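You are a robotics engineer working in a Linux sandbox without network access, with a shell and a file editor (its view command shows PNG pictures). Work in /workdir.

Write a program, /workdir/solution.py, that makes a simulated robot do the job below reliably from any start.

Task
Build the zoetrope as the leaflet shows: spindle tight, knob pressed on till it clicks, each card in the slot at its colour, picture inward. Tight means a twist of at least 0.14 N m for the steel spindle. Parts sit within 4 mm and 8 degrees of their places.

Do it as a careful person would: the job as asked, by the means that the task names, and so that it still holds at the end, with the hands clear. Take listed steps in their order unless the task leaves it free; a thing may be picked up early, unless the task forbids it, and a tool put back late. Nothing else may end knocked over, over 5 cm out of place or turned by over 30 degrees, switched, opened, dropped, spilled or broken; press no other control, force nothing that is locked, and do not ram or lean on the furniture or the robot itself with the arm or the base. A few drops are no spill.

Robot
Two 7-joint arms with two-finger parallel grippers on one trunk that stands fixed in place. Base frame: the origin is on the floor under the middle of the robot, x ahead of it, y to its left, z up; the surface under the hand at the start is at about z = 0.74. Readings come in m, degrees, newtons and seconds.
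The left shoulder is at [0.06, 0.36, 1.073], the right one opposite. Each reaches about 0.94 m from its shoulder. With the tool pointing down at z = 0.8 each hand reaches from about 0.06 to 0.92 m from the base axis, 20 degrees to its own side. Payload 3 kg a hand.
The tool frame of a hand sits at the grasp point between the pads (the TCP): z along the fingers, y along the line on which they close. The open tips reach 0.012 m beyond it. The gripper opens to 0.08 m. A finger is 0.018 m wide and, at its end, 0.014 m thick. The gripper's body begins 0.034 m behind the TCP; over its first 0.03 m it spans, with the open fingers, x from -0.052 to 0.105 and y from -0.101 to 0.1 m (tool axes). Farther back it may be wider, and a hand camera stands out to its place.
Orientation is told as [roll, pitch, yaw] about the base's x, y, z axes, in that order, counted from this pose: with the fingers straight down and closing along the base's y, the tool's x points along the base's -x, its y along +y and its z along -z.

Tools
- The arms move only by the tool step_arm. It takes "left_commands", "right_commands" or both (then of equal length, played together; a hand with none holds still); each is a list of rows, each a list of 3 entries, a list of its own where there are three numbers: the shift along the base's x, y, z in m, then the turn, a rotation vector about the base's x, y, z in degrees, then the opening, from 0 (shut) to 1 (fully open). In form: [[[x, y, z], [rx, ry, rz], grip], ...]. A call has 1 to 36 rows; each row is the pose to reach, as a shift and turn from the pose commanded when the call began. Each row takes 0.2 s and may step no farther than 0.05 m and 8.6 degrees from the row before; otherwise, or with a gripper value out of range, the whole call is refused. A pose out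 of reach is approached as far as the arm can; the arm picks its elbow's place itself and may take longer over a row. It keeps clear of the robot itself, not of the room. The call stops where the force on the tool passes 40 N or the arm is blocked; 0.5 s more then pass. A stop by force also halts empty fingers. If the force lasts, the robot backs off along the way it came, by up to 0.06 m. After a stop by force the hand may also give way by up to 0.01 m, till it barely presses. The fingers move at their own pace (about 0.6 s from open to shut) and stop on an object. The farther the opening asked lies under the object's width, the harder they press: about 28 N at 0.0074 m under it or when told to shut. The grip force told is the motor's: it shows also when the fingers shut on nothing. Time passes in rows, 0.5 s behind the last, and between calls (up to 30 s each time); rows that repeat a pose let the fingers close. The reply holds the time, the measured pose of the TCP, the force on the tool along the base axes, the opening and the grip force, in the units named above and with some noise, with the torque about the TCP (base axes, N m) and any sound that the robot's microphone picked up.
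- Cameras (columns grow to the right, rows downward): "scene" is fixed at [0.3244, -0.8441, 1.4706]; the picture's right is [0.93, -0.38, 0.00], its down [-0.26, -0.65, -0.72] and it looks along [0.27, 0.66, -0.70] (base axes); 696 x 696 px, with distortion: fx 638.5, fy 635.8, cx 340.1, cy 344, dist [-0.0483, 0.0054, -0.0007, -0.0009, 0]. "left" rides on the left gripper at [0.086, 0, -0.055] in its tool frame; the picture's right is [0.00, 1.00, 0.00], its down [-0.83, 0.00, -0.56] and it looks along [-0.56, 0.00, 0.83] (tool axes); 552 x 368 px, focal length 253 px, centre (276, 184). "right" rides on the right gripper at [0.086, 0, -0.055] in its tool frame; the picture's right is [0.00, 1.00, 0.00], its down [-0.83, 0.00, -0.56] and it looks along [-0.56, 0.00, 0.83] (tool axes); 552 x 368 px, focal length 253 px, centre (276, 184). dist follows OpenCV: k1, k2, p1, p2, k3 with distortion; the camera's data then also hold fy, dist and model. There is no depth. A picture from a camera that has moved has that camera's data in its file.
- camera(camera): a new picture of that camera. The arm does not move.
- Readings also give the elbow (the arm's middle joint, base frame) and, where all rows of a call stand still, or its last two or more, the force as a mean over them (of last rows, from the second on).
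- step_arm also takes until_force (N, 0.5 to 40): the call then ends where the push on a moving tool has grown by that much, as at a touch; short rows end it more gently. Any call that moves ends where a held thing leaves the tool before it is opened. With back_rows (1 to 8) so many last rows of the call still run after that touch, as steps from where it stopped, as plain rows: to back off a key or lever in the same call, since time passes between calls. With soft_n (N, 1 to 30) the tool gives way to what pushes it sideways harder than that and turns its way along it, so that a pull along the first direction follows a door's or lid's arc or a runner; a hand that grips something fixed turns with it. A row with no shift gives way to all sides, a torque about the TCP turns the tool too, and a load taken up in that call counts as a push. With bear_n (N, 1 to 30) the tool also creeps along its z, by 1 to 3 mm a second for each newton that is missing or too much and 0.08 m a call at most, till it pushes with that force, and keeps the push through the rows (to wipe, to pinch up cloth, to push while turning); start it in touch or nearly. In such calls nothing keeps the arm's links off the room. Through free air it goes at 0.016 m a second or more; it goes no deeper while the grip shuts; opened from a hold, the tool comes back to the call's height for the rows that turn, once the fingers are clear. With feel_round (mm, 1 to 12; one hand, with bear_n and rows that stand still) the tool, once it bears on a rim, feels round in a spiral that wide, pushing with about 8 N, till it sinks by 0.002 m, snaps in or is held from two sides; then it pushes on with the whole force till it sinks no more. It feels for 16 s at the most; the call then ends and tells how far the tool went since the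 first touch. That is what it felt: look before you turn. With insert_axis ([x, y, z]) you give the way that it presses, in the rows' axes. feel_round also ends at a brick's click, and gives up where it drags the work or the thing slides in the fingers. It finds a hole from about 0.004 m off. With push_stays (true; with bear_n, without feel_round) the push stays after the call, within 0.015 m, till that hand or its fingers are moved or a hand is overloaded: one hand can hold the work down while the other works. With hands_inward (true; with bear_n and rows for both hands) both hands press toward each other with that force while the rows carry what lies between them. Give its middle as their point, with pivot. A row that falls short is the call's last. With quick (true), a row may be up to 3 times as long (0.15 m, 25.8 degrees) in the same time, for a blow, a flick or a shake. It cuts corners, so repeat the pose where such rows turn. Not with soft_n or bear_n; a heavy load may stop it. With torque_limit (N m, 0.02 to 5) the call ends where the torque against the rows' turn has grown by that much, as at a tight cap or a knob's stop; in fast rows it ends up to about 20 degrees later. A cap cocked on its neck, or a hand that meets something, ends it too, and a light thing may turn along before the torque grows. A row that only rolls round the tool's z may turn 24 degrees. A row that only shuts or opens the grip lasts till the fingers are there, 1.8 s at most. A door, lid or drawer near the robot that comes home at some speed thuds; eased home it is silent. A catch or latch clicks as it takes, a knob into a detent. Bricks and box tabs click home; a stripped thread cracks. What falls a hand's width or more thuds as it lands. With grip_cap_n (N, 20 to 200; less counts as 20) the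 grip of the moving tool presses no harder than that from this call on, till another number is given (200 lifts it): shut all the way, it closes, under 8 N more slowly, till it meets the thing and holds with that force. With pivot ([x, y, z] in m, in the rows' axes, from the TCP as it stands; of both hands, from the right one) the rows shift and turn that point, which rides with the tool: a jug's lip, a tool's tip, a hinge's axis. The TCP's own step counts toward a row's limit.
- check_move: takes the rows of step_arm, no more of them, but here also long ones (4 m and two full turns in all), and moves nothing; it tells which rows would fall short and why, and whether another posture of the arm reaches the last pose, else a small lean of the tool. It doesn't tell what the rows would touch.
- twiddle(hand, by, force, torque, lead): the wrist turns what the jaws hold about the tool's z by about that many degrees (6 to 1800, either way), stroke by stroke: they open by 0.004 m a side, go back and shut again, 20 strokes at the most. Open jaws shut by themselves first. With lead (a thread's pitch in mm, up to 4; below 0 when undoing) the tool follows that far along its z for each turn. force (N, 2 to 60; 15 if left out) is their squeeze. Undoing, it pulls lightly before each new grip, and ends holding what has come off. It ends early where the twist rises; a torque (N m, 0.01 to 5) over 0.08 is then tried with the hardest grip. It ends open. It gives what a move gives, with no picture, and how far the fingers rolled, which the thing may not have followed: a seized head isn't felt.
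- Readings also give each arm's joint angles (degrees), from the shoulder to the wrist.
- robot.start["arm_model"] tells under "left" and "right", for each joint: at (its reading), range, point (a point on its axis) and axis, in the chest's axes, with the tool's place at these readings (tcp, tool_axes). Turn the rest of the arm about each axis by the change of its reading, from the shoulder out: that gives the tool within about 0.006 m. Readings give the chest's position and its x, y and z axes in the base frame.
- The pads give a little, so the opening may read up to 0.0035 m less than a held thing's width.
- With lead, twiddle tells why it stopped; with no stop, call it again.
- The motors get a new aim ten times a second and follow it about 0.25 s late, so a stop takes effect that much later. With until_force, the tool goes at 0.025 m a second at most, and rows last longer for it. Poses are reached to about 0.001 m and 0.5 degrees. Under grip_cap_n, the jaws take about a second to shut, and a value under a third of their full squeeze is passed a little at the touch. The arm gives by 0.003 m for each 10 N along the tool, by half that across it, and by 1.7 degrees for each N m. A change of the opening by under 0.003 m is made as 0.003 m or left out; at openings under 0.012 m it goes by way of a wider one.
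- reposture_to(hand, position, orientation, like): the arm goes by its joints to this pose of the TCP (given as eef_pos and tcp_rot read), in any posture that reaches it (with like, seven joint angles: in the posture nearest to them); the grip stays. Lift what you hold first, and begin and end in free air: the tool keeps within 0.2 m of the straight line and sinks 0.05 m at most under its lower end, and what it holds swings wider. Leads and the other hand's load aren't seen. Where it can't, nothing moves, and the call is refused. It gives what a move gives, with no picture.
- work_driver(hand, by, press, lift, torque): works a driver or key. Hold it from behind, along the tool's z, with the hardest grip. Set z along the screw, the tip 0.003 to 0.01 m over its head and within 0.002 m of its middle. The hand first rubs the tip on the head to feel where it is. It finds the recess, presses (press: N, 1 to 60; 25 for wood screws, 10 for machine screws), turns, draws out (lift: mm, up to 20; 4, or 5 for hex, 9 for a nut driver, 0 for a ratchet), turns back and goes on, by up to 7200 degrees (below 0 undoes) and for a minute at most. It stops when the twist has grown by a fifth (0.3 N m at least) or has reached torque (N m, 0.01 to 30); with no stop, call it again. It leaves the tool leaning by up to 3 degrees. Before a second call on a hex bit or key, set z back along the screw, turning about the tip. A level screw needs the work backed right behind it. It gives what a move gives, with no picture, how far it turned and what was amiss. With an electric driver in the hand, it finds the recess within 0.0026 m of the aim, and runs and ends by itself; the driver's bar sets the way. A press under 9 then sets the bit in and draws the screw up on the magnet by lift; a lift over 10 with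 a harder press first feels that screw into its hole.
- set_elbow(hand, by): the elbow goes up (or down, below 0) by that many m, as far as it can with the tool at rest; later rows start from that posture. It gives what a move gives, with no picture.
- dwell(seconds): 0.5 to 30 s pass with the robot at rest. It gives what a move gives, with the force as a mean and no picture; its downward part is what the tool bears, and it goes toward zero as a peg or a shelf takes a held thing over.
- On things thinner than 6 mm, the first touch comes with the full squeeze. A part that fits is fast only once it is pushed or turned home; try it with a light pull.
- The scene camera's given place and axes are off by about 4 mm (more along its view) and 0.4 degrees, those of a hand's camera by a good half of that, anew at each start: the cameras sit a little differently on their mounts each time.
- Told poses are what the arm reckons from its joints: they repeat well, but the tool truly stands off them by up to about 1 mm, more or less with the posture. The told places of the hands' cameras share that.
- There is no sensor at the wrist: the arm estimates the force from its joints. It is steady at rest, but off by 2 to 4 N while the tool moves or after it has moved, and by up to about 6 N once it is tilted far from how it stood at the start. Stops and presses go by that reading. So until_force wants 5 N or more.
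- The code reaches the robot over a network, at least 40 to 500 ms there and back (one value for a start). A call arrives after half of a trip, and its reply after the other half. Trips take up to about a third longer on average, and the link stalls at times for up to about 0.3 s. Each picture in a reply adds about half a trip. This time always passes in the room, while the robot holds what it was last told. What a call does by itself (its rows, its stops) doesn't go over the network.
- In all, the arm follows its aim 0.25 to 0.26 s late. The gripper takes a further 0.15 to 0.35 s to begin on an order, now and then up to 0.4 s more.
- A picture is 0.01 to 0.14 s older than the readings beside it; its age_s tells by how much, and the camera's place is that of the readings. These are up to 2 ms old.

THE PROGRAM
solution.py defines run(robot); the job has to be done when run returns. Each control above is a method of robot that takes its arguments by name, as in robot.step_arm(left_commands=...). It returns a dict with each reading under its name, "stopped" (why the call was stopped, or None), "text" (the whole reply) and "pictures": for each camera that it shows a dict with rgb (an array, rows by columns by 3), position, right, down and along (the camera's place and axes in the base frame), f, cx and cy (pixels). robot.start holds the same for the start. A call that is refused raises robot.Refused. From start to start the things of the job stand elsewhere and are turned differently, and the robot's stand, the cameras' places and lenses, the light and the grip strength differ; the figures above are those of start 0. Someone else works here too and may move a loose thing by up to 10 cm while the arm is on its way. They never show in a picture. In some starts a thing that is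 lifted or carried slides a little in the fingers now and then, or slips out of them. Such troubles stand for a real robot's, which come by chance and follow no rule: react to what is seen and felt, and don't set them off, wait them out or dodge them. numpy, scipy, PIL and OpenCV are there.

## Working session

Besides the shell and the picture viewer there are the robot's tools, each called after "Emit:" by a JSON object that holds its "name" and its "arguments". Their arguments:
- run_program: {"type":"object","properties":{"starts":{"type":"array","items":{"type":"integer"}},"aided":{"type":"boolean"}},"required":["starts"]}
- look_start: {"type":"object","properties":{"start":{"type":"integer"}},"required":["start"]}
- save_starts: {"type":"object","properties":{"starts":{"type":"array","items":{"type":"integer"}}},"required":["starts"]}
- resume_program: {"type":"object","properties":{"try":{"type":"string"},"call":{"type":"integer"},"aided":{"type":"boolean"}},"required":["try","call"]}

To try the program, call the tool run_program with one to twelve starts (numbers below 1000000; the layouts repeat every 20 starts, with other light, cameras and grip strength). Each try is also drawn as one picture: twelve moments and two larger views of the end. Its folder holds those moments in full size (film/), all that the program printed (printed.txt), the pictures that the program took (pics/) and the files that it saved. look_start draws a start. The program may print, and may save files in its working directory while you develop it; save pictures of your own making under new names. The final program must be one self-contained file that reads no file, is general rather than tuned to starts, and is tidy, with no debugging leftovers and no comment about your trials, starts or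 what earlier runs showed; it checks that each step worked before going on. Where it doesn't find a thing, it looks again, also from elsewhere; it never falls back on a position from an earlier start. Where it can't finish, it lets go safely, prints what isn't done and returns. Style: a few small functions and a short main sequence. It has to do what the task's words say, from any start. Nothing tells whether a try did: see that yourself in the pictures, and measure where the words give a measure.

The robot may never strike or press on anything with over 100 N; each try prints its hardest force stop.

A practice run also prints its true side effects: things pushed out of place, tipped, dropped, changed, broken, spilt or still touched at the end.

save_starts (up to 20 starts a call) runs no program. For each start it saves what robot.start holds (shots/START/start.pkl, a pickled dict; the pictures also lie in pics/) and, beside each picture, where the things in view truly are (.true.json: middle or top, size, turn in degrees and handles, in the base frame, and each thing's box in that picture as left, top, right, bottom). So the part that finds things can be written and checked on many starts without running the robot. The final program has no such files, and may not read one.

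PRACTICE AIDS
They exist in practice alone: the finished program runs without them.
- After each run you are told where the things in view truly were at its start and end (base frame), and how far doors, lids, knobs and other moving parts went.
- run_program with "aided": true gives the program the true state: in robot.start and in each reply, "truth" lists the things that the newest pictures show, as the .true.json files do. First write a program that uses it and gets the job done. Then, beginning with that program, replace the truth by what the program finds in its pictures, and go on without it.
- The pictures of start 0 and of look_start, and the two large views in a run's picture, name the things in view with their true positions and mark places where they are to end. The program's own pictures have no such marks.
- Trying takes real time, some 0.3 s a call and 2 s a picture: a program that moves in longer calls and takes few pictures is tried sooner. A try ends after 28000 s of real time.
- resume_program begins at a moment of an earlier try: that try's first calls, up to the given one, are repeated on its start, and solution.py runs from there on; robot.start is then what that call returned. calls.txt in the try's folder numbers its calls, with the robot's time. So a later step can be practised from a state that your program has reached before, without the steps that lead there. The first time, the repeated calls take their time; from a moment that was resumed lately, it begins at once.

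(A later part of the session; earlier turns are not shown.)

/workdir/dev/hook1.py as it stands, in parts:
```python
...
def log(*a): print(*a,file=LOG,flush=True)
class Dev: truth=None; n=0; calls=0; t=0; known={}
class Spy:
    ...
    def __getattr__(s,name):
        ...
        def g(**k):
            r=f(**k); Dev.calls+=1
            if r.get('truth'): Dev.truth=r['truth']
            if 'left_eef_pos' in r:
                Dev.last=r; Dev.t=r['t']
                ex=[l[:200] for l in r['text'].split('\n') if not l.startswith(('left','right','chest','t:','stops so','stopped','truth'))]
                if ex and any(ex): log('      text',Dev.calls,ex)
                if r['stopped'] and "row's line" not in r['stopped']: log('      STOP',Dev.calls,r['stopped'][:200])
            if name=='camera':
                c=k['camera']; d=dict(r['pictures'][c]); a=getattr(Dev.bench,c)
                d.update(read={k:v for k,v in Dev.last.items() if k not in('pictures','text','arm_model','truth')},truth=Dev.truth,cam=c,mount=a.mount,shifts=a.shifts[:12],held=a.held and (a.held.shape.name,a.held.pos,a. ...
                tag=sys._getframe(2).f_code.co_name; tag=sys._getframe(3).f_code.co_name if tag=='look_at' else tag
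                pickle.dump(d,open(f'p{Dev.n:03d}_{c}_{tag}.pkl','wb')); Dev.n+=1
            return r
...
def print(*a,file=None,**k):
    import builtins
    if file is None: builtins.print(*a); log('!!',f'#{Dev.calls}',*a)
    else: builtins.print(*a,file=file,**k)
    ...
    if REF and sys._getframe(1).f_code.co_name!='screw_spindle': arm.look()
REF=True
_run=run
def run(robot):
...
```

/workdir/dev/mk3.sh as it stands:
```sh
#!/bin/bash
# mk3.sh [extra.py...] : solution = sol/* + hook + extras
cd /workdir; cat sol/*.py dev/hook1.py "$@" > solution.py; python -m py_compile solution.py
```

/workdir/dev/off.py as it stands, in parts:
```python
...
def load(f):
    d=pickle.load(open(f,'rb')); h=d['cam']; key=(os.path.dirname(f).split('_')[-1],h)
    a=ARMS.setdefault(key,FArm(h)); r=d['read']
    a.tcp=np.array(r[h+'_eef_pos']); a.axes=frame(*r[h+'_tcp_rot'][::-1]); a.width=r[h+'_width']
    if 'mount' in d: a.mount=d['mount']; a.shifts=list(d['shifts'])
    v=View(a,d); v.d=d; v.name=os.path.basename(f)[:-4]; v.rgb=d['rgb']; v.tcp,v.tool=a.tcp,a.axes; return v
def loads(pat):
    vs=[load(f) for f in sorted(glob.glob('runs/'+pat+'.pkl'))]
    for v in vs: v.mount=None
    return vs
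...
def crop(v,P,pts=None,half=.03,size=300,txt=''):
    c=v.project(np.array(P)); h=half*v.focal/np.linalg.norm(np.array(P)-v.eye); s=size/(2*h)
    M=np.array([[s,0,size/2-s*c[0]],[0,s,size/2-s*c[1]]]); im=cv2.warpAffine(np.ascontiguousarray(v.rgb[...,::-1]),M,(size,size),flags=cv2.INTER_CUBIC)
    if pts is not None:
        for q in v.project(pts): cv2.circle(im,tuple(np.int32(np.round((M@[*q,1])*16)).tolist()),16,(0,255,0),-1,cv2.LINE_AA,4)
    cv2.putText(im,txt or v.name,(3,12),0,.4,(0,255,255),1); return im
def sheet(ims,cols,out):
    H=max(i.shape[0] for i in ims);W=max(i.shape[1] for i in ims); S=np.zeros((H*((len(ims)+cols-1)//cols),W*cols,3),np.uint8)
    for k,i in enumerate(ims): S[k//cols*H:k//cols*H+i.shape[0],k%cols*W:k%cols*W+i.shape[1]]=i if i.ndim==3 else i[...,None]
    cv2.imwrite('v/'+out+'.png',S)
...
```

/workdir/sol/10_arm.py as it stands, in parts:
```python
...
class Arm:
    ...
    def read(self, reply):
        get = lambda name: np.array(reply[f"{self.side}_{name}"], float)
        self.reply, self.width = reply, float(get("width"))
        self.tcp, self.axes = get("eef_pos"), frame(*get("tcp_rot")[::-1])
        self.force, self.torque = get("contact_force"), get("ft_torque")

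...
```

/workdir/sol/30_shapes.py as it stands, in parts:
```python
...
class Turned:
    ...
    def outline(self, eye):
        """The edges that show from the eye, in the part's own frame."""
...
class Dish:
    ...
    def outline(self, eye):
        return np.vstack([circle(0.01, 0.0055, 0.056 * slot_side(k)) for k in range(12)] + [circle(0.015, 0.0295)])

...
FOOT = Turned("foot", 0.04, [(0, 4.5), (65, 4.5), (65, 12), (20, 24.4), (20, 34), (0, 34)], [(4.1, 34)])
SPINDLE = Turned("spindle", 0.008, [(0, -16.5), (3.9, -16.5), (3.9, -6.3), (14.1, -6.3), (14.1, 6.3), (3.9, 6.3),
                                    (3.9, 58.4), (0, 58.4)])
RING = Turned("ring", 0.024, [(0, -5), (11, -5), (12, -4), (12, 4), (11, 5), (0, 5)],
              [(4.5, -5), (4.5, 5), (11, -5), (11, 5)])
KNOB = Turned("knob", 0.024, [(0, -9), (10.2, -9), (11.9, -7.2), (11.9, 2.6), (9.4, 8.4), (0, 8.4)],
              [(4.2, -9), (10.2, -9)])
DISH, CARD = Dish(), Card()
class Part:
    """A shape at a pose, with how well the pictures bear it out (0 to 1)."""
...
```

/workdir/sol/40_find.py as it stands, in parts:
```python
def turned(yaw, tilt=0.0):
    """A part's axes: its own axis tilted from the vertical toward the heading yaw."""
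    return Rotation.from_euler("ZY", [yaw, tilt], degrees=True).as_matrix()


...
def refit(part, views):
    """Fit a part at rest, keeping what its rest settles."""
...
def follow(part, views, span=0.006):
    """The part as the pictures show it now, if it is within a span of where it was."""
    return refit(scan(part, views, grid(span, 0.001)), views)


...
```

```bash
cd /workdir; cat runs/020_start1/log.txt | sed -n '/== spindle/,/== grey/p' | awk '/== screwing/{s=1} /== tightening/{s=0} !s' | sed -E 's/ax\[[^]]*\] //' | cut -c1-200
```

```text
== spindle #48 t83.3 real106
   #54 p23 inspect spindle [ 0.5055 -0.1537  0.756 ] s0.42 err[-0.7 -0.2  0.8] tilt101
   #59 p24 shut_on spindle [ 0.5053 -0.1538  0.7562] s0.47 err[ 0.1 -0.3  1. ] tilt100 w0.0132 ang[-74.   0. -11.] held[ 0.1 -0.  17. ]
   #63 p26 regard err[ 0.1 -0.3  0.8] tilt89 -> spindle [ 0.4999 -0.0203  1.0228] s0.48 err[ 0.1 -0.3  0.8] tilt89 d [0. 0. 0.] pitch -123.4
   #67 p26 shut_on spindle [ 0.4999 -0.0203  1.0228] s0.00 err[ 0.1 -0.3  0.8] tilt89 w0.0075 ang[ -90. -102.    0.] held[ 7.8 -0.  35.8]
      text 73 ['heard: thud']
      STOP 73 stopped in row 20 (left hand): the held thing left the tool; the commanded pose is now the measured one
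!! #73 spindle: the left arm stopped in row 20 (left hand): the held thing left the tool; the commanded pose is now the measured one
   #78 p29 inspect spindle [ 0.3828 -0.2734  0.773 ] s0.07 err[ -72.7 -360.7   17.9] tilt101
   #82 p31 inspect spindle [ 0.3849 -0.2168  0.773 ] s0.08 err[ -64.4 -309.1   16. ] tilt101
   #94 p37 survey_parts foot [ 0.6591 -0.0101  0.74  ] s0.78 err[ 0.1 -0.1  0. ] tilt0
      dish [ 0.6576 -0.3352  0.758 ] s0.86 err[ 0.6 -0.2  0. ] tilt0
      spindle [0.4602 0.074  0.7554] s0.45 err[0.7 1.  0.1] tilt101 [0.44, 0.27, 0.26, 0.24, 0.17]
      ring [ 0.5241 -0.2564  0.763 ] s0.77 err[-0.9  1.6  0. ] tilt0 [0.14, 0.1, 0.1, 0.09, 0.07]
      knob [ 0.5351 -0.3969  0.767 ] s0.77 [0.13, 0.12, 0.12]
   #98 p39 inspect spindle [0.4597 0.0736 0.756 ] s0.49 err[-0.   0.2  2. ] tilt101
   #103 p40 shut_on spindle [0.4597 0.0738 0.7559] s0.53 err[-0.   0.4  1.8] tilt101 w0.0134 ang[86.  0. -8.] held[-0.3 -0.  17.1]
   #107 p42 regard err[1.3 0.  1.8] tilt92 -> spindle [ 0.5003 -0.02    1.0229] s0.35 err[1.3 0.  1.8] tilt92 d [0. 0. 0.] pitch -151.6
   #111 p42 shut_on spindle [ 0.5003 -0.02    1.0229] s0.00 err[0.3 0.  1.8] tilt92 w0.0075 ang[ -90. -102.    0.] held[ 7.4  0.  36.3]
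   #119 p44 regard err[0.2 1.9 0.1] tilt2 -> spindle [ 0.659  -0.0101  0.8301] s0.38 err[0.2 1.9 0.1] tilt2 d [0. 0. 0.] pitch -11.7
   #119 p44 watch_base foot [ 0.6588 -0.0111  0.74  ] s0.65 err[-0.2 -1.1  0. ] tilt0
   #122 p44 lower spindle [ 0.6598 -0.0094  0.7887] s0.00 err[-0.1  1.6 -0.3] tilt0 above2.2 F[-0.7 -0.1  1.4]
   #124 p44 stroke spindle [ 0.6587 -0.0095  0.7874] s0.00 err[-1.3  1.6 -0.6] tilt0 F[-9.4  2.7 12.2] T-0.05
== tightening #189 t350.0 real553
   #194 p52 watch_base foot [ 0.6605 -0.0115  0.74  ] s0.65 err[-0.5 -0.5  0. ] tilt0
== ring #221 t434.9 real686
   #226 p54 inspect ring [ 0.525  -0.2575  0.763 ] s0.72 err[0.  0.5 0. ] tilt0
   #231 p55 shut_on ring [ 0.5252 -0.2577  0.763 ] s0.76 err[0.2 0.3 0. ] tilt0 w0.0227 ang[0. 0. 0.] held[0.3 0.  8.4]
   #235 p57 regard err[ 0.5 -0.1 -0.4] tilt0 -> ring [ 0.6605 -0.0111  0.8696] s0.51 err[ 0.5 -0.1 -0.4] tilt0 d [0. 0. 0.] pitch -0.2
   #235 p57 watch_base foot [ 0.6605 -0.0109  0.74  ] s0.59 err[0.5 0.1 0. ] tilt0
   #238 p57 lower ring [ 0.6609 -0.0108  0.8013] s0.00 err[0.9 0.2 0.3] tilt0 above0.7 F[-2.1  4.3  0.8]
   #241 p58 watch_base foot [ 0.6608 -0.011   0.74  ] s0.56 err[0.8 0.  0. ] tilt0
== dish #241 t467.6 real748
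   #245 p60 inspect dish [ 0.7076 -0.3368  0.758 ] s0.77 err[1.6 0.2 0. ] tilt0
   #249 p62 inspect dish [ 0.7071 -0.337   0.758 ] s0.82 err[1.1 0.  0. ] tilt0
   #254 p63 shut_on dish [ 0.7072 -0.3369  0.758 ] s0.86 err[ 1.2 -0.9  0. ] tilt0 w0.0297 ang[0. 0. 0.] held[ 0.4 -0.  21.9]
   #258 p65 regard err[ 1.1 -0.4  0.1] tilt0 -> dish [ 0.661  -0.0113  0.8601] s0.48 err[ 1.1 -0.4  0.1] tilt0 d [0. 0. 0.] pitch -0.1
   #261 p65 lower dish [ 0.6615 -0.0105  0.7979] s0.00 err[ 1.5  0.5 -0.1] tilt0 above5.9 F[-1.3  1.   2.4]
== knob #264 t502.6 real819
   #268 p68 inspect knob [ 0.5354 -0.3972  0.767 ] s0.73
   #273 p69 shut_on knob [ 0.5356 -0.3973  0.767 ] s0.75 w0.0229 ang[0. 0. 0.] held[ 0.4 -0.   8.8]
   #277 p71 regard 0 -> knob [ 0.6622 -0.0101  0.884 ] s0.51 d [-1.5  0.   1.1] pitch 4.9
   #277 p71 watch_base dish [ 0.6613 -0.0108  0.798 ] s0.74 err[0.3 0.2 0. ] tilt0
      text 281 ['the right tool went since the first touch: [-0.0001, 0.0001, 0.0]']
      STOP 281 stopped in row 3 (right hand): it sank and bears again, or is held from two sides; the commanded pose is now the measured one
!! #281 knob: the right arm stopped in row 3 (right hand): it sank and bears again, or is held from two sides; the commanded pose is now the measured one
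   #284 p72 regard 0 -> knob [ 0.6612 -0.0112  0.8839] s0.56 d [0. 0. 0.] pitch 4.9
   #284 p72 watch_base dish [ 0.6604 -0.0109  0.798 ] s0.71 err[0.4 0.1 0. ] tilt0
      text 288 ['the right tool went since the first touch: [0.0015, 0.0006, -0.0105]']
      STOP 288 stopped in row 3 (right hand): it sank and bears again, or is held from two sides; the commanded pose is now the measured one
!! #288 knob: the right arm stopped in row 3 (right hand): it sank and bears again, or is held from two sides; the commanded pose is now the measured one
   #291 p73 regard 0 -> knob [ 0.6609 -0.011   0.8843] s0.53 d [0. 0. 0.] pitch 4.9
   #291 p73 watch_base dish [ 0.6606 -0.0108  0.798 ] s0.70 err[0.6 0.2 0. ] tilt0
   #294 p73 lower knob [ 0.6621 -0.0101  0.8421] s0.00 above5.1 F[ 3.7  3.4 -1.6]
      text 297 ['heard: snap']
   #301 p74 watch_base dish [ 0.6614 -0.0116  0.798 ] s0.73 err[0.4 0.4 0. ] tilt0
== red #301 t561.1 real970
   #307 p75 shut_on card [0.5149 0.4336 0.83  ] s0.72 err[ 0.4 -0.3  0. ] tilt1 w0.0018 ang[-89.   0.   0.] held[ 0.  -0.  -5.2]
   #311 p77 regard err[-0.4  1.4 -0.2] tilt0 -> card [0.6212 0.0565 0.9218] s0.58 err[-0.4  1.4 -0.2] tilt0 d [0. 0. 0.] pitch 0.1
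   #311 p77 watch_base dish [ 0.6613 -0.0124  0.798 ] s0.73 err[ 0.3 -0.4  0. ] tilt0
   #314 p77 lower card [0.6211 0.0555 0.8855] s0.00 err[0.5 1.4 0.5] tilt0 above0.5 F[-0.7 -2.4  0.9]
   #317 p78 watch_base dish [ 0.6615 -0.0128  0.798 ] s0.73 err[0.5 0.2 0. ] tilt0
== orange #317 t588.1 real1031
   #322 p79 shut_on card [0.587  0.2915 0.83  ] s0.66 err[0.2 0.5 0. ] tilt1 w0.002 ang[-88.   0.   0.] held[-0.1  0.  -5.7]
   #326 p81 regard err[ 0.3 -0.6  0.2] tilt0 -> card [0.6613 0.066  0.9222] s0.57 err[ 0.3 -0.6  0.2] tilt0 d [0. 0. 0.] pitch -0.1
   #326 p81 watch_base dish [ 0.6613 -0.0133  0.798 ] s0.72 err[ 0.3 -0.3  0. ] tilt0
   #329 p81 lower card [0.6601 0.0655 0.8852] s0.00 err[ 0.2 -0.8  0.2] tilt0 above0.2 F[ 0.2 -1.7  2.3]
   #332 p82 watch_base dish [ 0.6612 -0.0131  0.798 ] s0.73 err[ 0.2 -0.1  0. ] tilt0
== yellow #332 t610.8 real1081
   #337 p83 shut_on card [0.7131 0.365  0.83  ] s0.70 err[ 0.8 -1.   0. ] tilt1 w0.002 ang[-89.   0.   0.] held[ 0.6 -0.  -5.8]
   #341 p85 regard err[1.8 0.9 0. ] tilt0 -> card [0.7    0.0556 0.922 ] s0.51 err[1.8 0.9 0. ] tilt0 d [0. 0. 0.] pitch 0.2
   #341 p85 watch_base dish [ 0.6612 -0.0138  0.798 ] s0.59 err[ 0.2 -0.8  0. ] tilt0
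   #344 p85 lower card [0.6995 0.0555 0.8855] s0.00 err[ 1.3  0.8 -0.5] tilt0 above0.5 F[ 0.  -3.1  0.4]
   #347 p86 watch_base dish [ 0.6611 -0.0138  0.798 ] s0.62 err[ 0.1 -0.8  0. ] tilt0
== green #347 t632.0 real1125
   #352 p87 shut_on card [0.5772 0.4341 0.83  ] s0.70 err[ 0.4 -0.9  0. ] tilt1 w0.0018 ang[-89.   0.   0.] held[-0.3 -0.  -5.3]
   #356 p89 regard err[ 2.3 -0.3  0.5] tilt0 -> card [0.7287 0.0265 0.9225] s0.52 err[ 2.3 -0.3  0.5] tilt0 d [0. 0. 0.] pitch -0.1
   #356 p89 watch_base dish [ 0.6606 -0.0135  0.798 ] s0.49 err[-0.4 -0.5  0. ] tilt0
   #359 p89 lower card [0.7295 0.0271 0.8855] s0.00 err[2.1 0.  0.5] tilt0 above0.5 F[-1.1 -2.3  1. ]
   #362 p90 watch_base dish [ 0.6605 -0.0134  0.798 ] s0.61 err[ 0.5 -0.4  0. ] tilt0
== teal #362 t652.9 real1179
   #367 p91 shut_on card [0.6485 0.2925 0.83  ] s0.70 err[-0.7 -0.5  0. ] tilt0 w0.0018 ang[-88.   0.   0.] held[-0.1 -0.  -6.1]
   #371 p93 regard err[-0.3 -0.8  0.1] tilt0 -> card [ 0.7397 -0.0119  0.9221] s0.60 err[-0.3 -0.8  0.1] tilt0 d [0. 0. 0.] pitch -0.1
   #371 p93 watch_base dish [ 0.6598 -0.0135  0.798 ] s0.57 err[-0.2 -0.5  0. ] tilt0
   #374 p93 lower card [ 0.7392 -0.0118  0.8862] s0.00 err[ 0.2 -0.7  0.2] tilt0 above1.2 F[-0.4  0.7  2.4]
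   #377 p94 watch_base dish [ 0.6597 -0.0134  0.798 ] s0.62 err[-0.3 -1.4  0. ] tilt0
== blue #377 t673.3 real1223
   #382 p95 shut_on card [0.5104 0.3602 0.83  ] s0.71 err[ 0.6 -0.7  0.1] tilt1 w0.0018 ang[-88.   0.   0.] held[-0.  -0.  -5.1]
   #386 p97 regard err[ 1.4 -2.4 -0. ] tilt0 -> card [ 0.7288 -0.0523  0.9219] s0.38 err[ 1.4 -2.4 -0. ] tilt0 d [0. 0. 0.] pitch -0.1
   #386 p97 watch_base dish [ 0.6597 -0.0129  0.798 ] s0.50 err[-0.3 -0.9  0. ] tilt0
   #389 p97 lower card [ 0.7288 -0.0518  0.8853] s0.00 err[ 1.6 -1.7  0.4] tilt0 above0.3 F[ 0.5 -3.1  2.9]
   #392 p98 watch_base dish [ 0.6596 -0.0129  0.798 ] s0.63 err[-0.4 -0.9  0. ] tilt0
== purple #392 t695.0 real1273
   #397 p99 shut_on card [0.6399 0.4342 0.83  ] s0.63 err[-0.4 -2.8  0. ] tilt1 w0.002 ang[-88.   0.   0.] held[-0.  -0.  -5.7]
   #401 p101 regard err[-1.4 -2.1  0.4] tilt0 -> card [ 0.7003 -0.0806  0.9224] s0.49 err[-1.4 -2.1  0.4] tilt0 d [0. 0. 0.] pitch -0.4
   #401 p101 watch_base dish [ 0.6596 -0.0123  0.798 ] s0.67 err[-0.4 -0.3  0. ] tilt0
   #404 p101 lower card [ 0.7003 -0.0808  0.8855] s0.00 err[-1.4 -2.3  0.5] tilt0 above0.5 F[-0.4 -1.6  2.2]
   #407 p102 watch_base dish [ 0.6598 -0.0122  0.798 ] s0.71 err[-1.2 -0.2  0. ] tilt0
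== pink #407 t717.1 real1320
   #412 p103 shut_on card [0.7073 0.2938 0.83  ] s0.64 err[ 0.5 -1.1  0.1] tilt1 w0.002 ang[-88.   0.   0.] held[ 0.  -0.  -5.9]
   #416 p105 regard err[-1.1 -1.9 -0.5] tilt0 -> card [ 0.6627 -0.0908  0.9214] s0.53 err[-1.1 -1.9 -0.5] tilt0 d [0. 0. 0.] pitch -0.1
   #416 p105 watch_base dish [ 0.66   -0.0119  0.798 ] s0.57 err[-1.   0.1  0. ] tilt0
   #419 p105 lower card [ 0.6628 -0.0914  0.8855] s0.00 err[-1.  -2.5  0.6] tilt0 above0.5 F[-0.1 -2.6 -0.2]
   #422 p106 watch_base dish [ 0.6599 -0.0119  0.798 ] s0.61 err[-1.1  0.1  0. ] tilt0
== brown #422 t738.4 real1366
   #427 p107 shut_on card [0.5782 0.3722 0.83  ] s0.36 err[0.1 9.2 0. ] tilt1 w0.0018 ang[-92.   0.   0.] held[-0.4  0.  -5.7]
   #431 p109 regard err[ 8.6 -3.3  0.8] tilt0 -> card [ 0.6232 -0.082   0.9218] s0.53 err[ 8.6 -3.3  0.8] tilt0 d [0. 0. 0.] pitch -0.1
   #431 p109 watch_base dish [ 0.66   -0.0113  0.798 ] s0.48 err[-1.   0.7  0. ] tilt0
      text 435 ['the left tool went since the first touch: [0.0001, 0.0006, -0.0003]']
!! #436 brown: the card does not go in
   #439 p110 regard err[ 8.3 -3.3  0.2] tilt0 -> card [ 0.6229 -0.0811  0.9222] s0.51 err[ 8.3 -3.3  0.2] tilt0 d [0. 0. 0.] pitch -0.1
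   #439 p110 watch_base dish [ 0.6607 -0.0113  0.798 ] s0.57 err[-0.3  0.7  0. ] tilt0
      text 443 ['the left tool went since the first touch: [0.0, 0.0001, -0.0006]']
!! #444 brown: the card does not go in
   #447 p111 regard err[ 8.5 -4.1  0.9] tilt1 -> card [ 0.625  -0.081   0.9219] s0.50 err[ 8.5 -4.1  0.9] tilt1 d [0. 0. 0.] pitch -0.1
   #447 p111 watch_base dish [ 0.6609 -0.0114  0.798 ] s0.56 err[-0.1  0.6  0. ] tilt0
      text 451 ['the left tool went since the first touch: [0.0001, 0.0003, -0.0005]']
!! #452 brown: the card does not go in
   #455 p112 regard err[ 9.1 -3.9  1. ] tilt2 -> card [ 0.6238 -0.0818  0.922 ] s0.47 err[ 9.1 -3.9  1. ] tilt2 d [0. 0. 0.] pitch -0.1
   #455 p112 watch_base dish [ 0.6606 -0.0114  0.798 ] s0.55 err[-0.4  0.6  0. ] tilt0
      text 459 ['the left tool went since the first touch: [0.0012, -0.001, -0.0007]']
!! #460 brown: the card does not go in
   #463 p113 regard err[ 9.6 -4.2  0.4] tilt2 -> card [ 0.6243 -0.0809  0.9224] s0.49 err[ 9.6 -4.2  0.4] tilt2 d [0. 0. 0.] pitch -0.1
   #463 p113 watch_base dish [ 0.6607 -0.011   0.798 ] s0.56 err[-0.3  1.   0. ] tilt0
      text 467 ['the left tool went since the first touch: [0.0012, -0.0007, -0.0005]']
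!! #468 brown: the card does not go in
== grey #468 t876.1 real1844
```

```bash
cd /workdir; cat runs/020_start4/log.txt | sed -n '/== spindle/,$p' | sed -E 's/ax\[[^]]*\] //' | cut -c1-200; echo; sed -n '/== screwing/,/== ring/p' runs/020_start1/log.txt | grep -v watch_base | sed -E 's/ax\[[^]]*\] //' | cut -c1-200
```

```text
== spindle #48 t87.7 real106
   #54 p23 inspect spindle [ 0.5626 -0.132   0.7553] s0.50 err[ 1.3 -1.  -0.2] tilt82
   #59 p24 shut_on spindle [ 0.5627 -0.1319  0.7551] s0.56 err[ 0.5 -1.  -0.2] tilt82 w0.0134 ang[-76.   0.  -7.] held[ 0.4 -0.  17.5]
   #64 p26 regard err[-0.2 -0.2  3.6] tilt90 -> spindle [ 0.5006 -0.0202  1.0225] s0.25 err[-0.2 -0.2  3.6] tilt90 d [0. 0. 0.] pitch 65.8
   #68 p26 shut_on spindle [ 0.5006 -0.0202  1.0225] s0.00 err[-0.2 -0.2  3.6] tilt90 w0.0076 ang[ -90. -102.    0.] held[ 8.3 -0.  35.9]
   #77 p28 regard err[ 0.3  3.1 -0.1] tilt0 -> spindle [ 0.6505 -0.0303  0.8309] s0.56 err[-0.6 -0.7  0.9] tilt0 d [ 3.2  0.  -1.8] pitch -11.4
   #77 p28 watch_base foot [ 0.6508 -0.0275  0.74  ] s0.69 err[-0.2 -0.5  0. ] tilt0
   #80 p28 lower spindle [ 0.6506 -0.028   0.7895] s0.00 err[-0.5 -1.   0.5] tilt0 above3.0 F[ 0.  -1.9  1.9]
   #82 p28 stroke spindle [ 0.6542 -0.0274  0.7883] s0.00 err[ 1.2 -1.4  0.3] tilt0 F[-14.2   0.4  14.9] T-0.23
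== screwing #83 t174.7 real227
   #87 p29 watch_base foot [ 0.6531 -0.0265  0.74  ] s0.57 err[ 0.1 -0.5  0. ] tilt0
   #89 p29 shut_on spindle [ 0.6531 -0.0265  0.7881] s0.62 err[-0.9 -0.5  0.1] tilt0 w0.0076 ang[77.  0.  0.] held[-0.3  0.  37. ]
   #91 p29 stroke spindle [ 0.6542 -0.027   0.7869] s0.00 err[-0.  -0.8 -0.1] tilt0 F[-7.7  2.1 13.5] T-0.09
   #96 p30 watch_base foot [ 0.6536 -0.0267  0.74  ] s0.53 err[-0.4 -0.7  0. ] tilt0
   #98 p30 shut_on spindle [ 0.6536 -0.0267  0.7869] s0.62 err[-0.4 -0.7 -0.1] tilt0 w0.0076 ang[77.  0.  0.] held[-0.1  0.  36.5]
   #100 p30 stroke spindle [ 0.6539 -0.0266  0.7858] s0.00 err[-0.1 -0.6 -0.2] tilt0 F[-7.   1.2 10.6] T-0.25
   #105 p31 watch_base foot [ 0.6539 -0.0269  0.74  ] s0.54 err[-0.1 -0.9  0. ] tilt0
   #107 p31 shut_on spindle [ 0.6539 -0.0269  0.786 ] s0.63 err[-0.1 -0.9  0. ] tilt0 w0.0076 ang[77.  0.  0.] held[ 0.3 -0.  37. ]
   #109 p31 stroke spindle [ 0.6543 -0.0268  0.7848] s0.00 err[ 0.3 -0.8  0.8] tilt0 F[-3.   0.5 10.5] T-0.24
   #114 p32 watch_base foot [ 0.6539 -0.0267  0.74  ] s0.56 err[-0.1 -0.7  0. ] tilt0
   #116 p32 shut_on spindle [ 0.6539 -0.0267  0.7854] s0.65 err[-0.1 -0.7  0.4] tilt0 w0.0076 ang[77.  0.  0.] held[-0.5 -0.  36. ]
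   #118 p32 stroke spindle [ 0.654  -0.0267  0.7843] s0.00 err[-0.1  0.3  1.3] tilt0 F[-4.7  0.8 12.9] T-0.23
   #123 p33 watch_base foot [ 0.6541 -0.0268  0.74  ] s0.56 err[ 0.1 -0.8  0. ] tilt0
   #125 p33 shut_on spindle [ 0.6541 -0.0268  0.7842] s0.64 err[0.1 0.2 1.2] tilt0 w0.0076 ang[77.  0.  0.] held[-0.1  0.  37.1]
   #127 p33 stroke spindle [ 0.6543 -0.0269  0.7831] s0.00 err[0.3 0.1 1.1] tilt0 F[-5.3  1.2 13.4] T-0.26
   #132 p34 watch_base foot [ 0.654  -0.0273  0.74  ] s0.55 err[-0.  -0.3  0. ] tilt0
   #134 p34 shut_on spindle [ 0.654  -0.0273  0.7833] s0.66 err[-0.  -0.3  1.3] tilt0 w0.0076 ang[77.  0.  0.] held[-0.4 -0.  36.7]
   #136 p34 stroke spindle [ 0.6546 -0.0275  0.7819] s0.00 err[ 0.7 -0.5  0.9] tilt0 F[-3.5 -0.8 10.5] T-0.05
   #141 p35 watch_base foot [ 0.6538 -0.0272  0.74  ] s0.56 err[-0.2 -0.2  0. ] tilt0
   #143 p35 shut_on spindle [ 0.6538 -0.0272  0.7821] s0.66 err[-0.2 -0.2  1.1] tilt0 w0.0076 ang[77.  0.  0.] held[ 0.1  0.  36.5]
   #145 p35 stroke spindle [ 0.6552 -0.0283  0.7756] s0.00 err[ 1.2 -1.3 -5.4] tilt0 F[-2.3 -0.8 10.2] T-0.13
== tightening #147 t291.6 real434
   #151 p36 watch_base foot [ 0.6551 -0.027   0.74  ] s0.63 err[1.1 0.  0. ] tilt0
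!! #156 tightening: the spindle does not feel tight
   #158 p37 watch_base foot [ 0.655  -0.0271  0.74  ] s0.64 err[ 1.  -0.1  0. ] tilt0
== ring #169 t350.3 real518
   #174 p39 inspect ring [ 0.6101 -0.154   0.7523] s0.49 err[ 1.1 -0.   0.3] tilt90
!! #176 ring: the ring is no longer where it was
   #181 p42 inspect ring [ 0.6103 -0.1539  0.752 ] s0.51 err[1.3 0.1 0. ] tilt90
!! #183 ring: the ring is no longer where it was
   #188 p45 inspect ring [ 0.61   -0.1539  0.7522] s0.48 err[1.  0.1 0.2] tilt90
!! #190 ring: the ring is no longer where it was
   #195 p48 inspect ring [ 0.61   -0.1544  0.7524] s0.45 err[ 1.  -0.4  0.4] tilt90
!! #197 ring: the ring is no longer where it was
   #202 p51 inspect ring [ 0.6099 -0.1543  0.7523] s0.47 err[ 0.9 -0.3  0.3] tilt90
!! #204 ring: the ring is no longer where it was
!! #206 Not done: ring, dish, knob, red, orange, yellow, green, teal, blue, purple, pink, brown, grey, white, black
end 428.6 206 631.804060459137

== screwing #125 t239.3 real362
   #131 p45 shut_on spindle [ 0.6597 -0.0112  0.7875] s0.61 err[-0.3 -0.2 -0.5] tilt0 w0.0075 ang[78.  0.  0.] held[ 0.7  0.  36.9]
   #133 p45 stroke spindle [ 0.6604 -0.0117  0.7864] s0.00 err[ 0.3 -0.8 -0.6] tilt0 F[-4.9  0.6  9. ] T-0.02
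   #140 p46 shut_on spindle [ 0.6599 -0.0114  0.7863] s0.61 err[-0.1 -0.4 -0.7] tilt0 w0.0075 ang[78.  0.  0.] held[-0.2  0.  37.1]
   #142 p46 stroke spindle [ 0.6605 -0.0115  0.7852] s0.00 err[ 0.3 -0.5 -0.8] tilt0 F[-7.8  2.7 12.3] T-0.05
   #149 p47 shut_on spindle [ 0.6602 -0.0115  0.7851] s0.60 err[ 0.2 -0.5 -0.9] tilt0 w0.0075 ang[78.  0.  0.] held[ 0.1 -0.  37. ]
   #151 p47 stroke spindle [ 0.6607 -0.0116  0.784 ] s0.00 err[-0.3 -0.7 -0. ] tilt0 F[-5.6  3.  12.5] T-0.02
   #158 p48 shut_on spindle [ 0.6601 -0.0115  0.7842] s0.62 err[ 0.1 -0.5 -0.8] tilt0 w0.0075 ang[78.  0.  0.] held[-0.1  0.  37.2]
   #160 p48 stroke spindle [ 0.6607 -0.0116  0.7831] s0.00 err[-0.3 -0.6  0.1] tilt0 F[-6.   2.8 13.2] T-0.09
   #167 p49 shut_on spindle [ 0.6605 -0.0117  0.7833] s0.63 err[-0.5 -0.7  0.3] tilt0 w0.0075 ang[78.  0.  0.] held[ 0.5 -0.  37. ]
   #169 p49 stroke spindle [ 0.6611 -0.0121  0.7824] s0.00 err[ 0.1 -1.1  0.4] tilt0 F[-6.9  2.5 13.2] T0.12
   #176 p50 shut_on spindle [ 0.6605 -0.0115  0.7821] s0.64 err[-0.5 -0.5  0.1] tilt0 w0.0075 ang[78.  0.  0.] held[ 0.6  0.  37.3]
   #178 p50 stroke spindle [ 0.6614 -0.0124  0.781 ] s0.00 err[ 0.3 -1.3  0. ] tilt0 F[-6.   2.3  9.4] T-0.04
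   #185 p51 shut_on spindle [ 0.6607 -0.0116  0.7815] s0.65 err[-0.3 -0.6  0.5] tilt0 w0.0075 ang[78.  0.  0.] held[-0.4 -0.  36.9]
   #187 p51 stroke spindle [ 0.6612 -0.0122  0.7771] s0.00 err[ 0.1 -1.3 -3.9] tilt0 F[-1.9 -0.9  9.3] T0.07
== tightening #189 t350.0 real553
== ring #221 t434.9 real686
```

View /workdir/runs/020_start1/film.png

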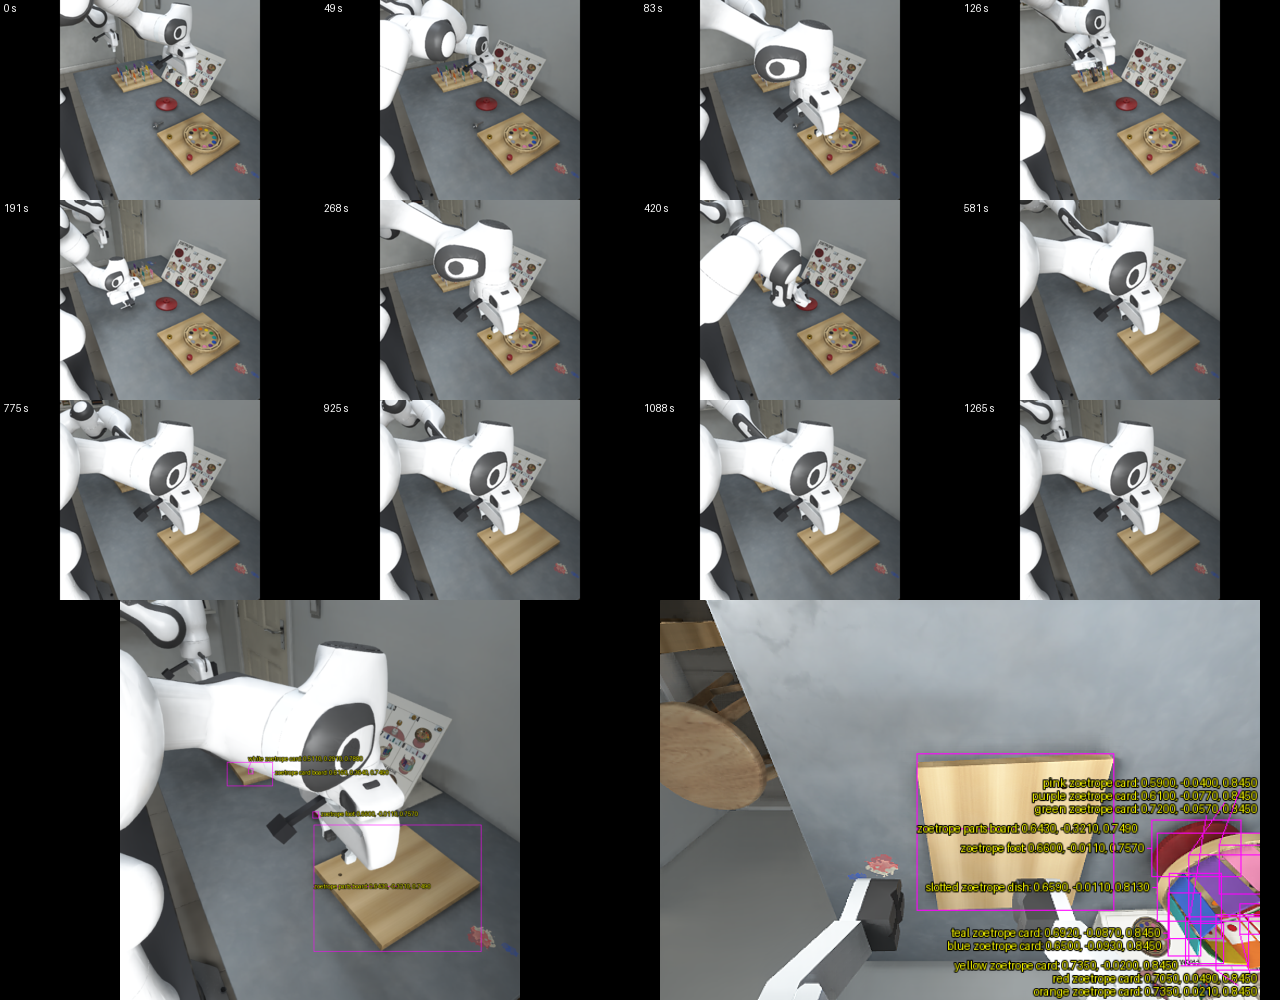

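```bash
cd /workdir; cat >> dev/off.py <<'E'
SH={s.name:s for s in (FOOT,SPINDLE,RING,KNOB,DISH,CARD)}
def held(v):
    n,p,r=v.d['held']; return Part(SH[n],v.tcp+v.tool@p,v.tool@r)
def get(run,*ns): return [loads(f'{run}/p{n:03d}*')[0] for n in ns]
def show(v,part,half=.03,size=300): return crop(v,part.pos,part.outline(v)[0][::2],half,size,v.name[:24])
E
cat > /tmp/a.py <<'E'
exec(open('/workdir/dev/off.py').read())
ims=[]
for run,ns in [('020_start1',(70,71,72,73)),('020_start8',(51,52,53,54)),('020_start1',(25,26,41,42)),('020_start4',(25,26,27,28))]:
    for v in get(run,*ns):
        p=held(v); ims.append(show(v,p,.022 if p.shape is KNOB else .04))
sheet(ims,4,'a')
E
python /tmp/a.py
```

```text
(no output)
```

View /workdir/v/a.png

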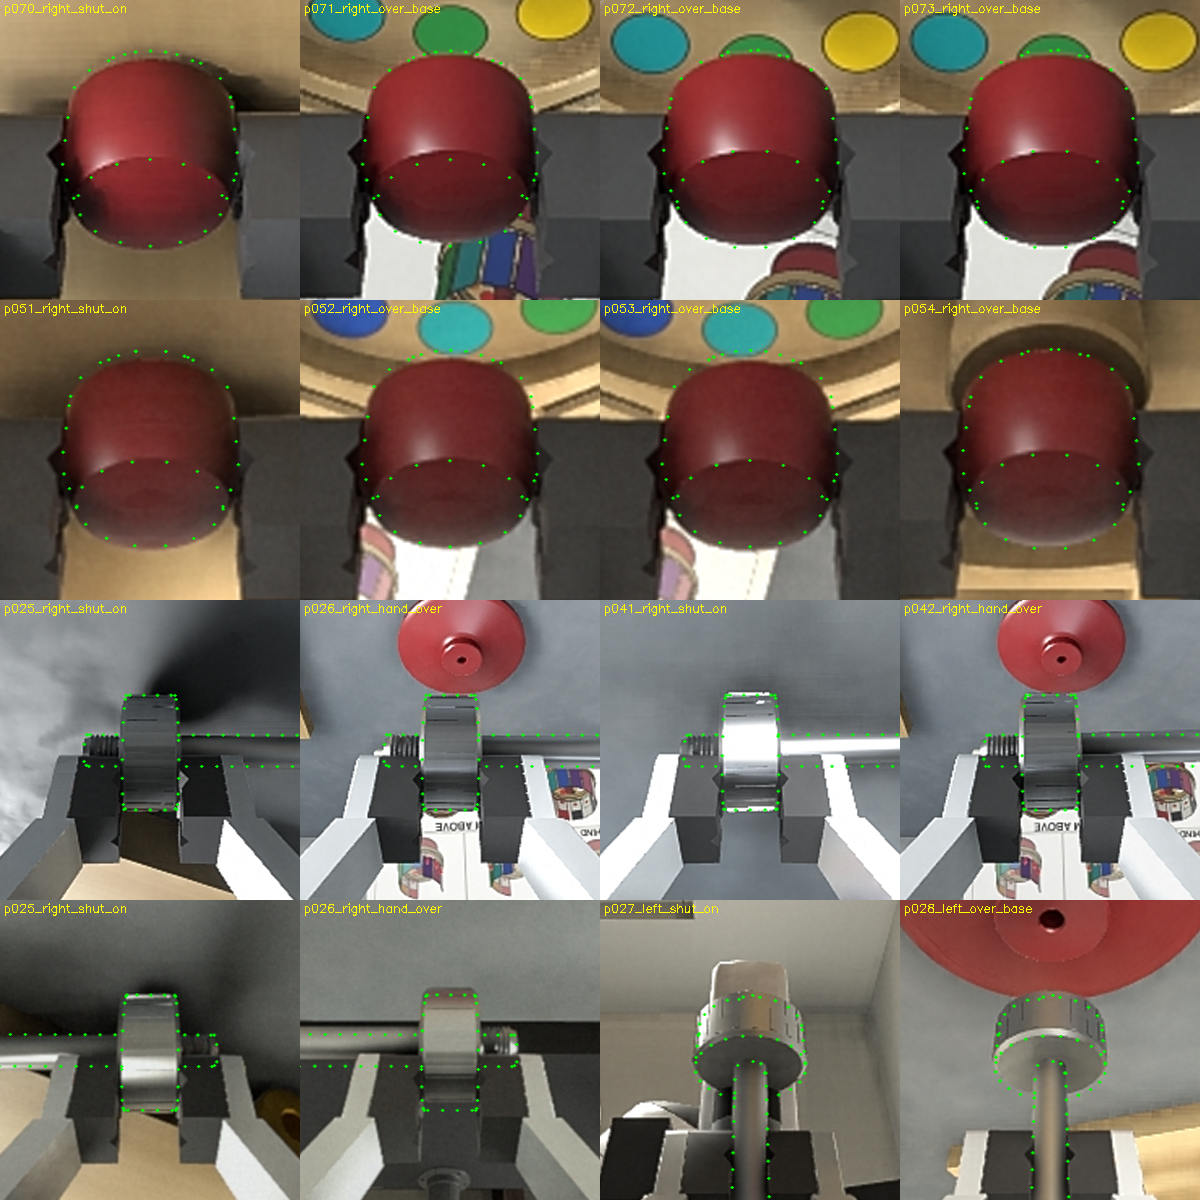

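```bash
cd /workdir; cat > /tmp/a.py <<'E'
exec(open('/workdir/dev/off.py').read())
vs=get('020_start1',95,96,97,98,107,109)
ims=[np.ascontiguousarray(v.rgb[...,::-1]) for v in vs]
sheet(ims,2,'a')
vs=get('020_start4',38,39,40)
p=Part(RING,[0.6101,-0.154,0.7523],turned(81,90)); p=refit(p,vs[:2]); print(p.pos,p.axis,p.score)
ims=[show(v,p,.04,360) for v in vs]
q=follow(p,vs[2:],.008); print(q.pos,q.axis,q.score, vs[2].d['read']['right_tcp_rot'])
sheet(ims,3,'b')
E
python /tmp/a.py
```

```text
[ 0.6099 -0.1546  0.7525] [ 0.2012  0.9793 -0.0237] 0.41211029891114237
[ 0.6097 -0.1535  0.7524] [0.1633 0.986  0.0349] 0.2822264444596036 [-0.1, -8.1, 82.5]
```

View /workdir/v/a.png

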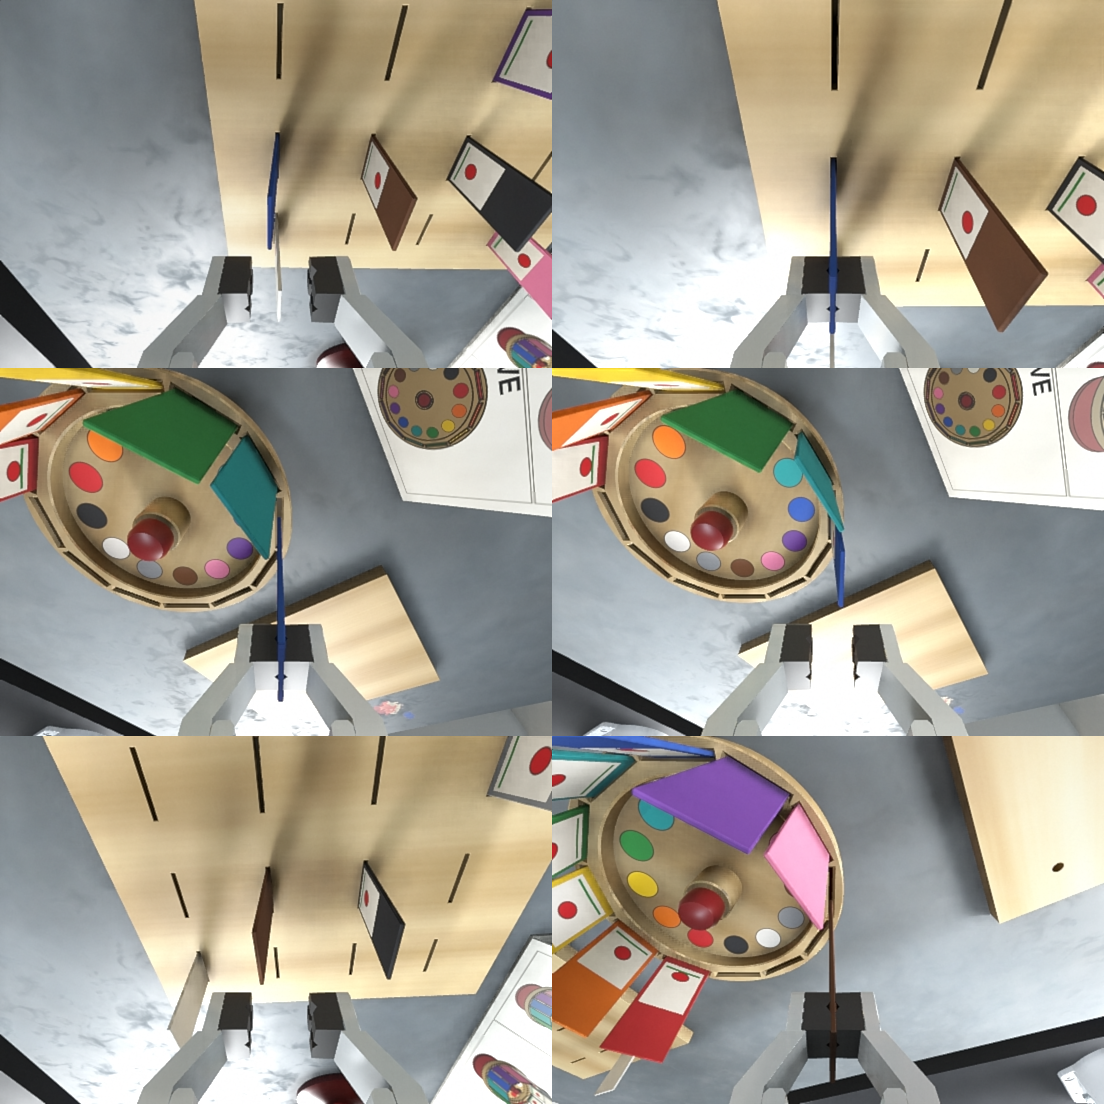

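View /workdir/v/b.png

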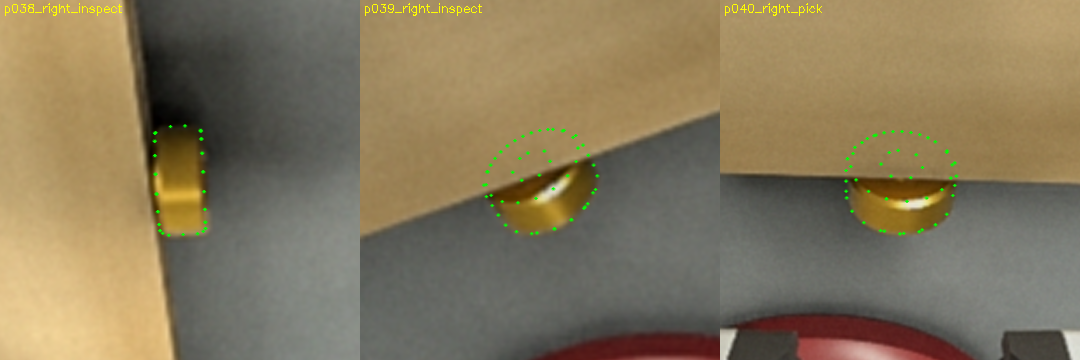

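```bash
cd /workdir; python - <<'E'
def sub(f,a,b):
    s=open(f).read(); assert s.count(a)==1,(f,a,s.count(a)); open(f,'w').write(s.replace(a,b))
sub('dev/hook1.py','''                if r['stopped'] and''','''                for kk in r:
                    if 'out of reach' in kk:
                        h=kk.split()[0]; log('      REACH',Dev.calls,h,r[kk][:230],r[h+'_eef_pos'],r[h+'_tcp_rot'],r[h+'_joint angles'])
                fr=[f.name for f in traceback.extract_stack()]
                if any(v in fr for v in VERBOSE):
                    h='left' if 'left_commands' in k else 'right'; tr={t['name'].split()[-1]:t for t in Dev.truth or []}
                    log('      .',Dev.calls,fr[-4:-2][0],h[0],r[h+'_eef_pos'],r[h+'_tcp_rot'],'w',r[h+'_width'],'F',r[h+'_contact_force'],'T',r[h+'_ft_torque'][2],[tr[n]['yaw'] for n in ('foot','spindle') if n in tr])
                if r['stopped'] and''')
sub('dev/hook1.py','REF=True\n','REF=True; VERBOSE=[\'tighten_spindle\']\n')
E
python - <<'E'
import pickle
d=pickle.load(open('/workdir/runs/020_start1/p096_left_shut_on.pkl','rb')); print(d['truth'][0])
E
echo "RESUME=('020_start18',21); STOP_AFTER='foot'; VERBOSE=['place_foot']" > /tmp/x.py; dev/mk3.sh /tmp/x.py
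cat > /tmp/a.py <<'E'
exec(open('/workdir/dev/off.py').read())
ims=[]
for v in get('020_start1',76,77,80,81,92,93,96,97):
    p=held(v); ims.append(crop(v,p.pos,p.outline(v)[0][::2],.02,300))
print(v.arm.mount,np.mean(v.arm.shifts,0))
sheet(ims,4,'a')
E
python /tmp/a.py
```

```text
{'name': 'zoetrope foot', 'centre': [0.661, -0.012, 0.757], 'size': [0.13, 0.13, 0.034], 'yaw': -43.0, 'tilt': 0, 'foot_top_z': [0.74, 0.774]}
[-0.0017  0.0008  0.0025 -0.0031 -0.0001 -0.0002] [-0.0009  0.0004  0.    ]
```

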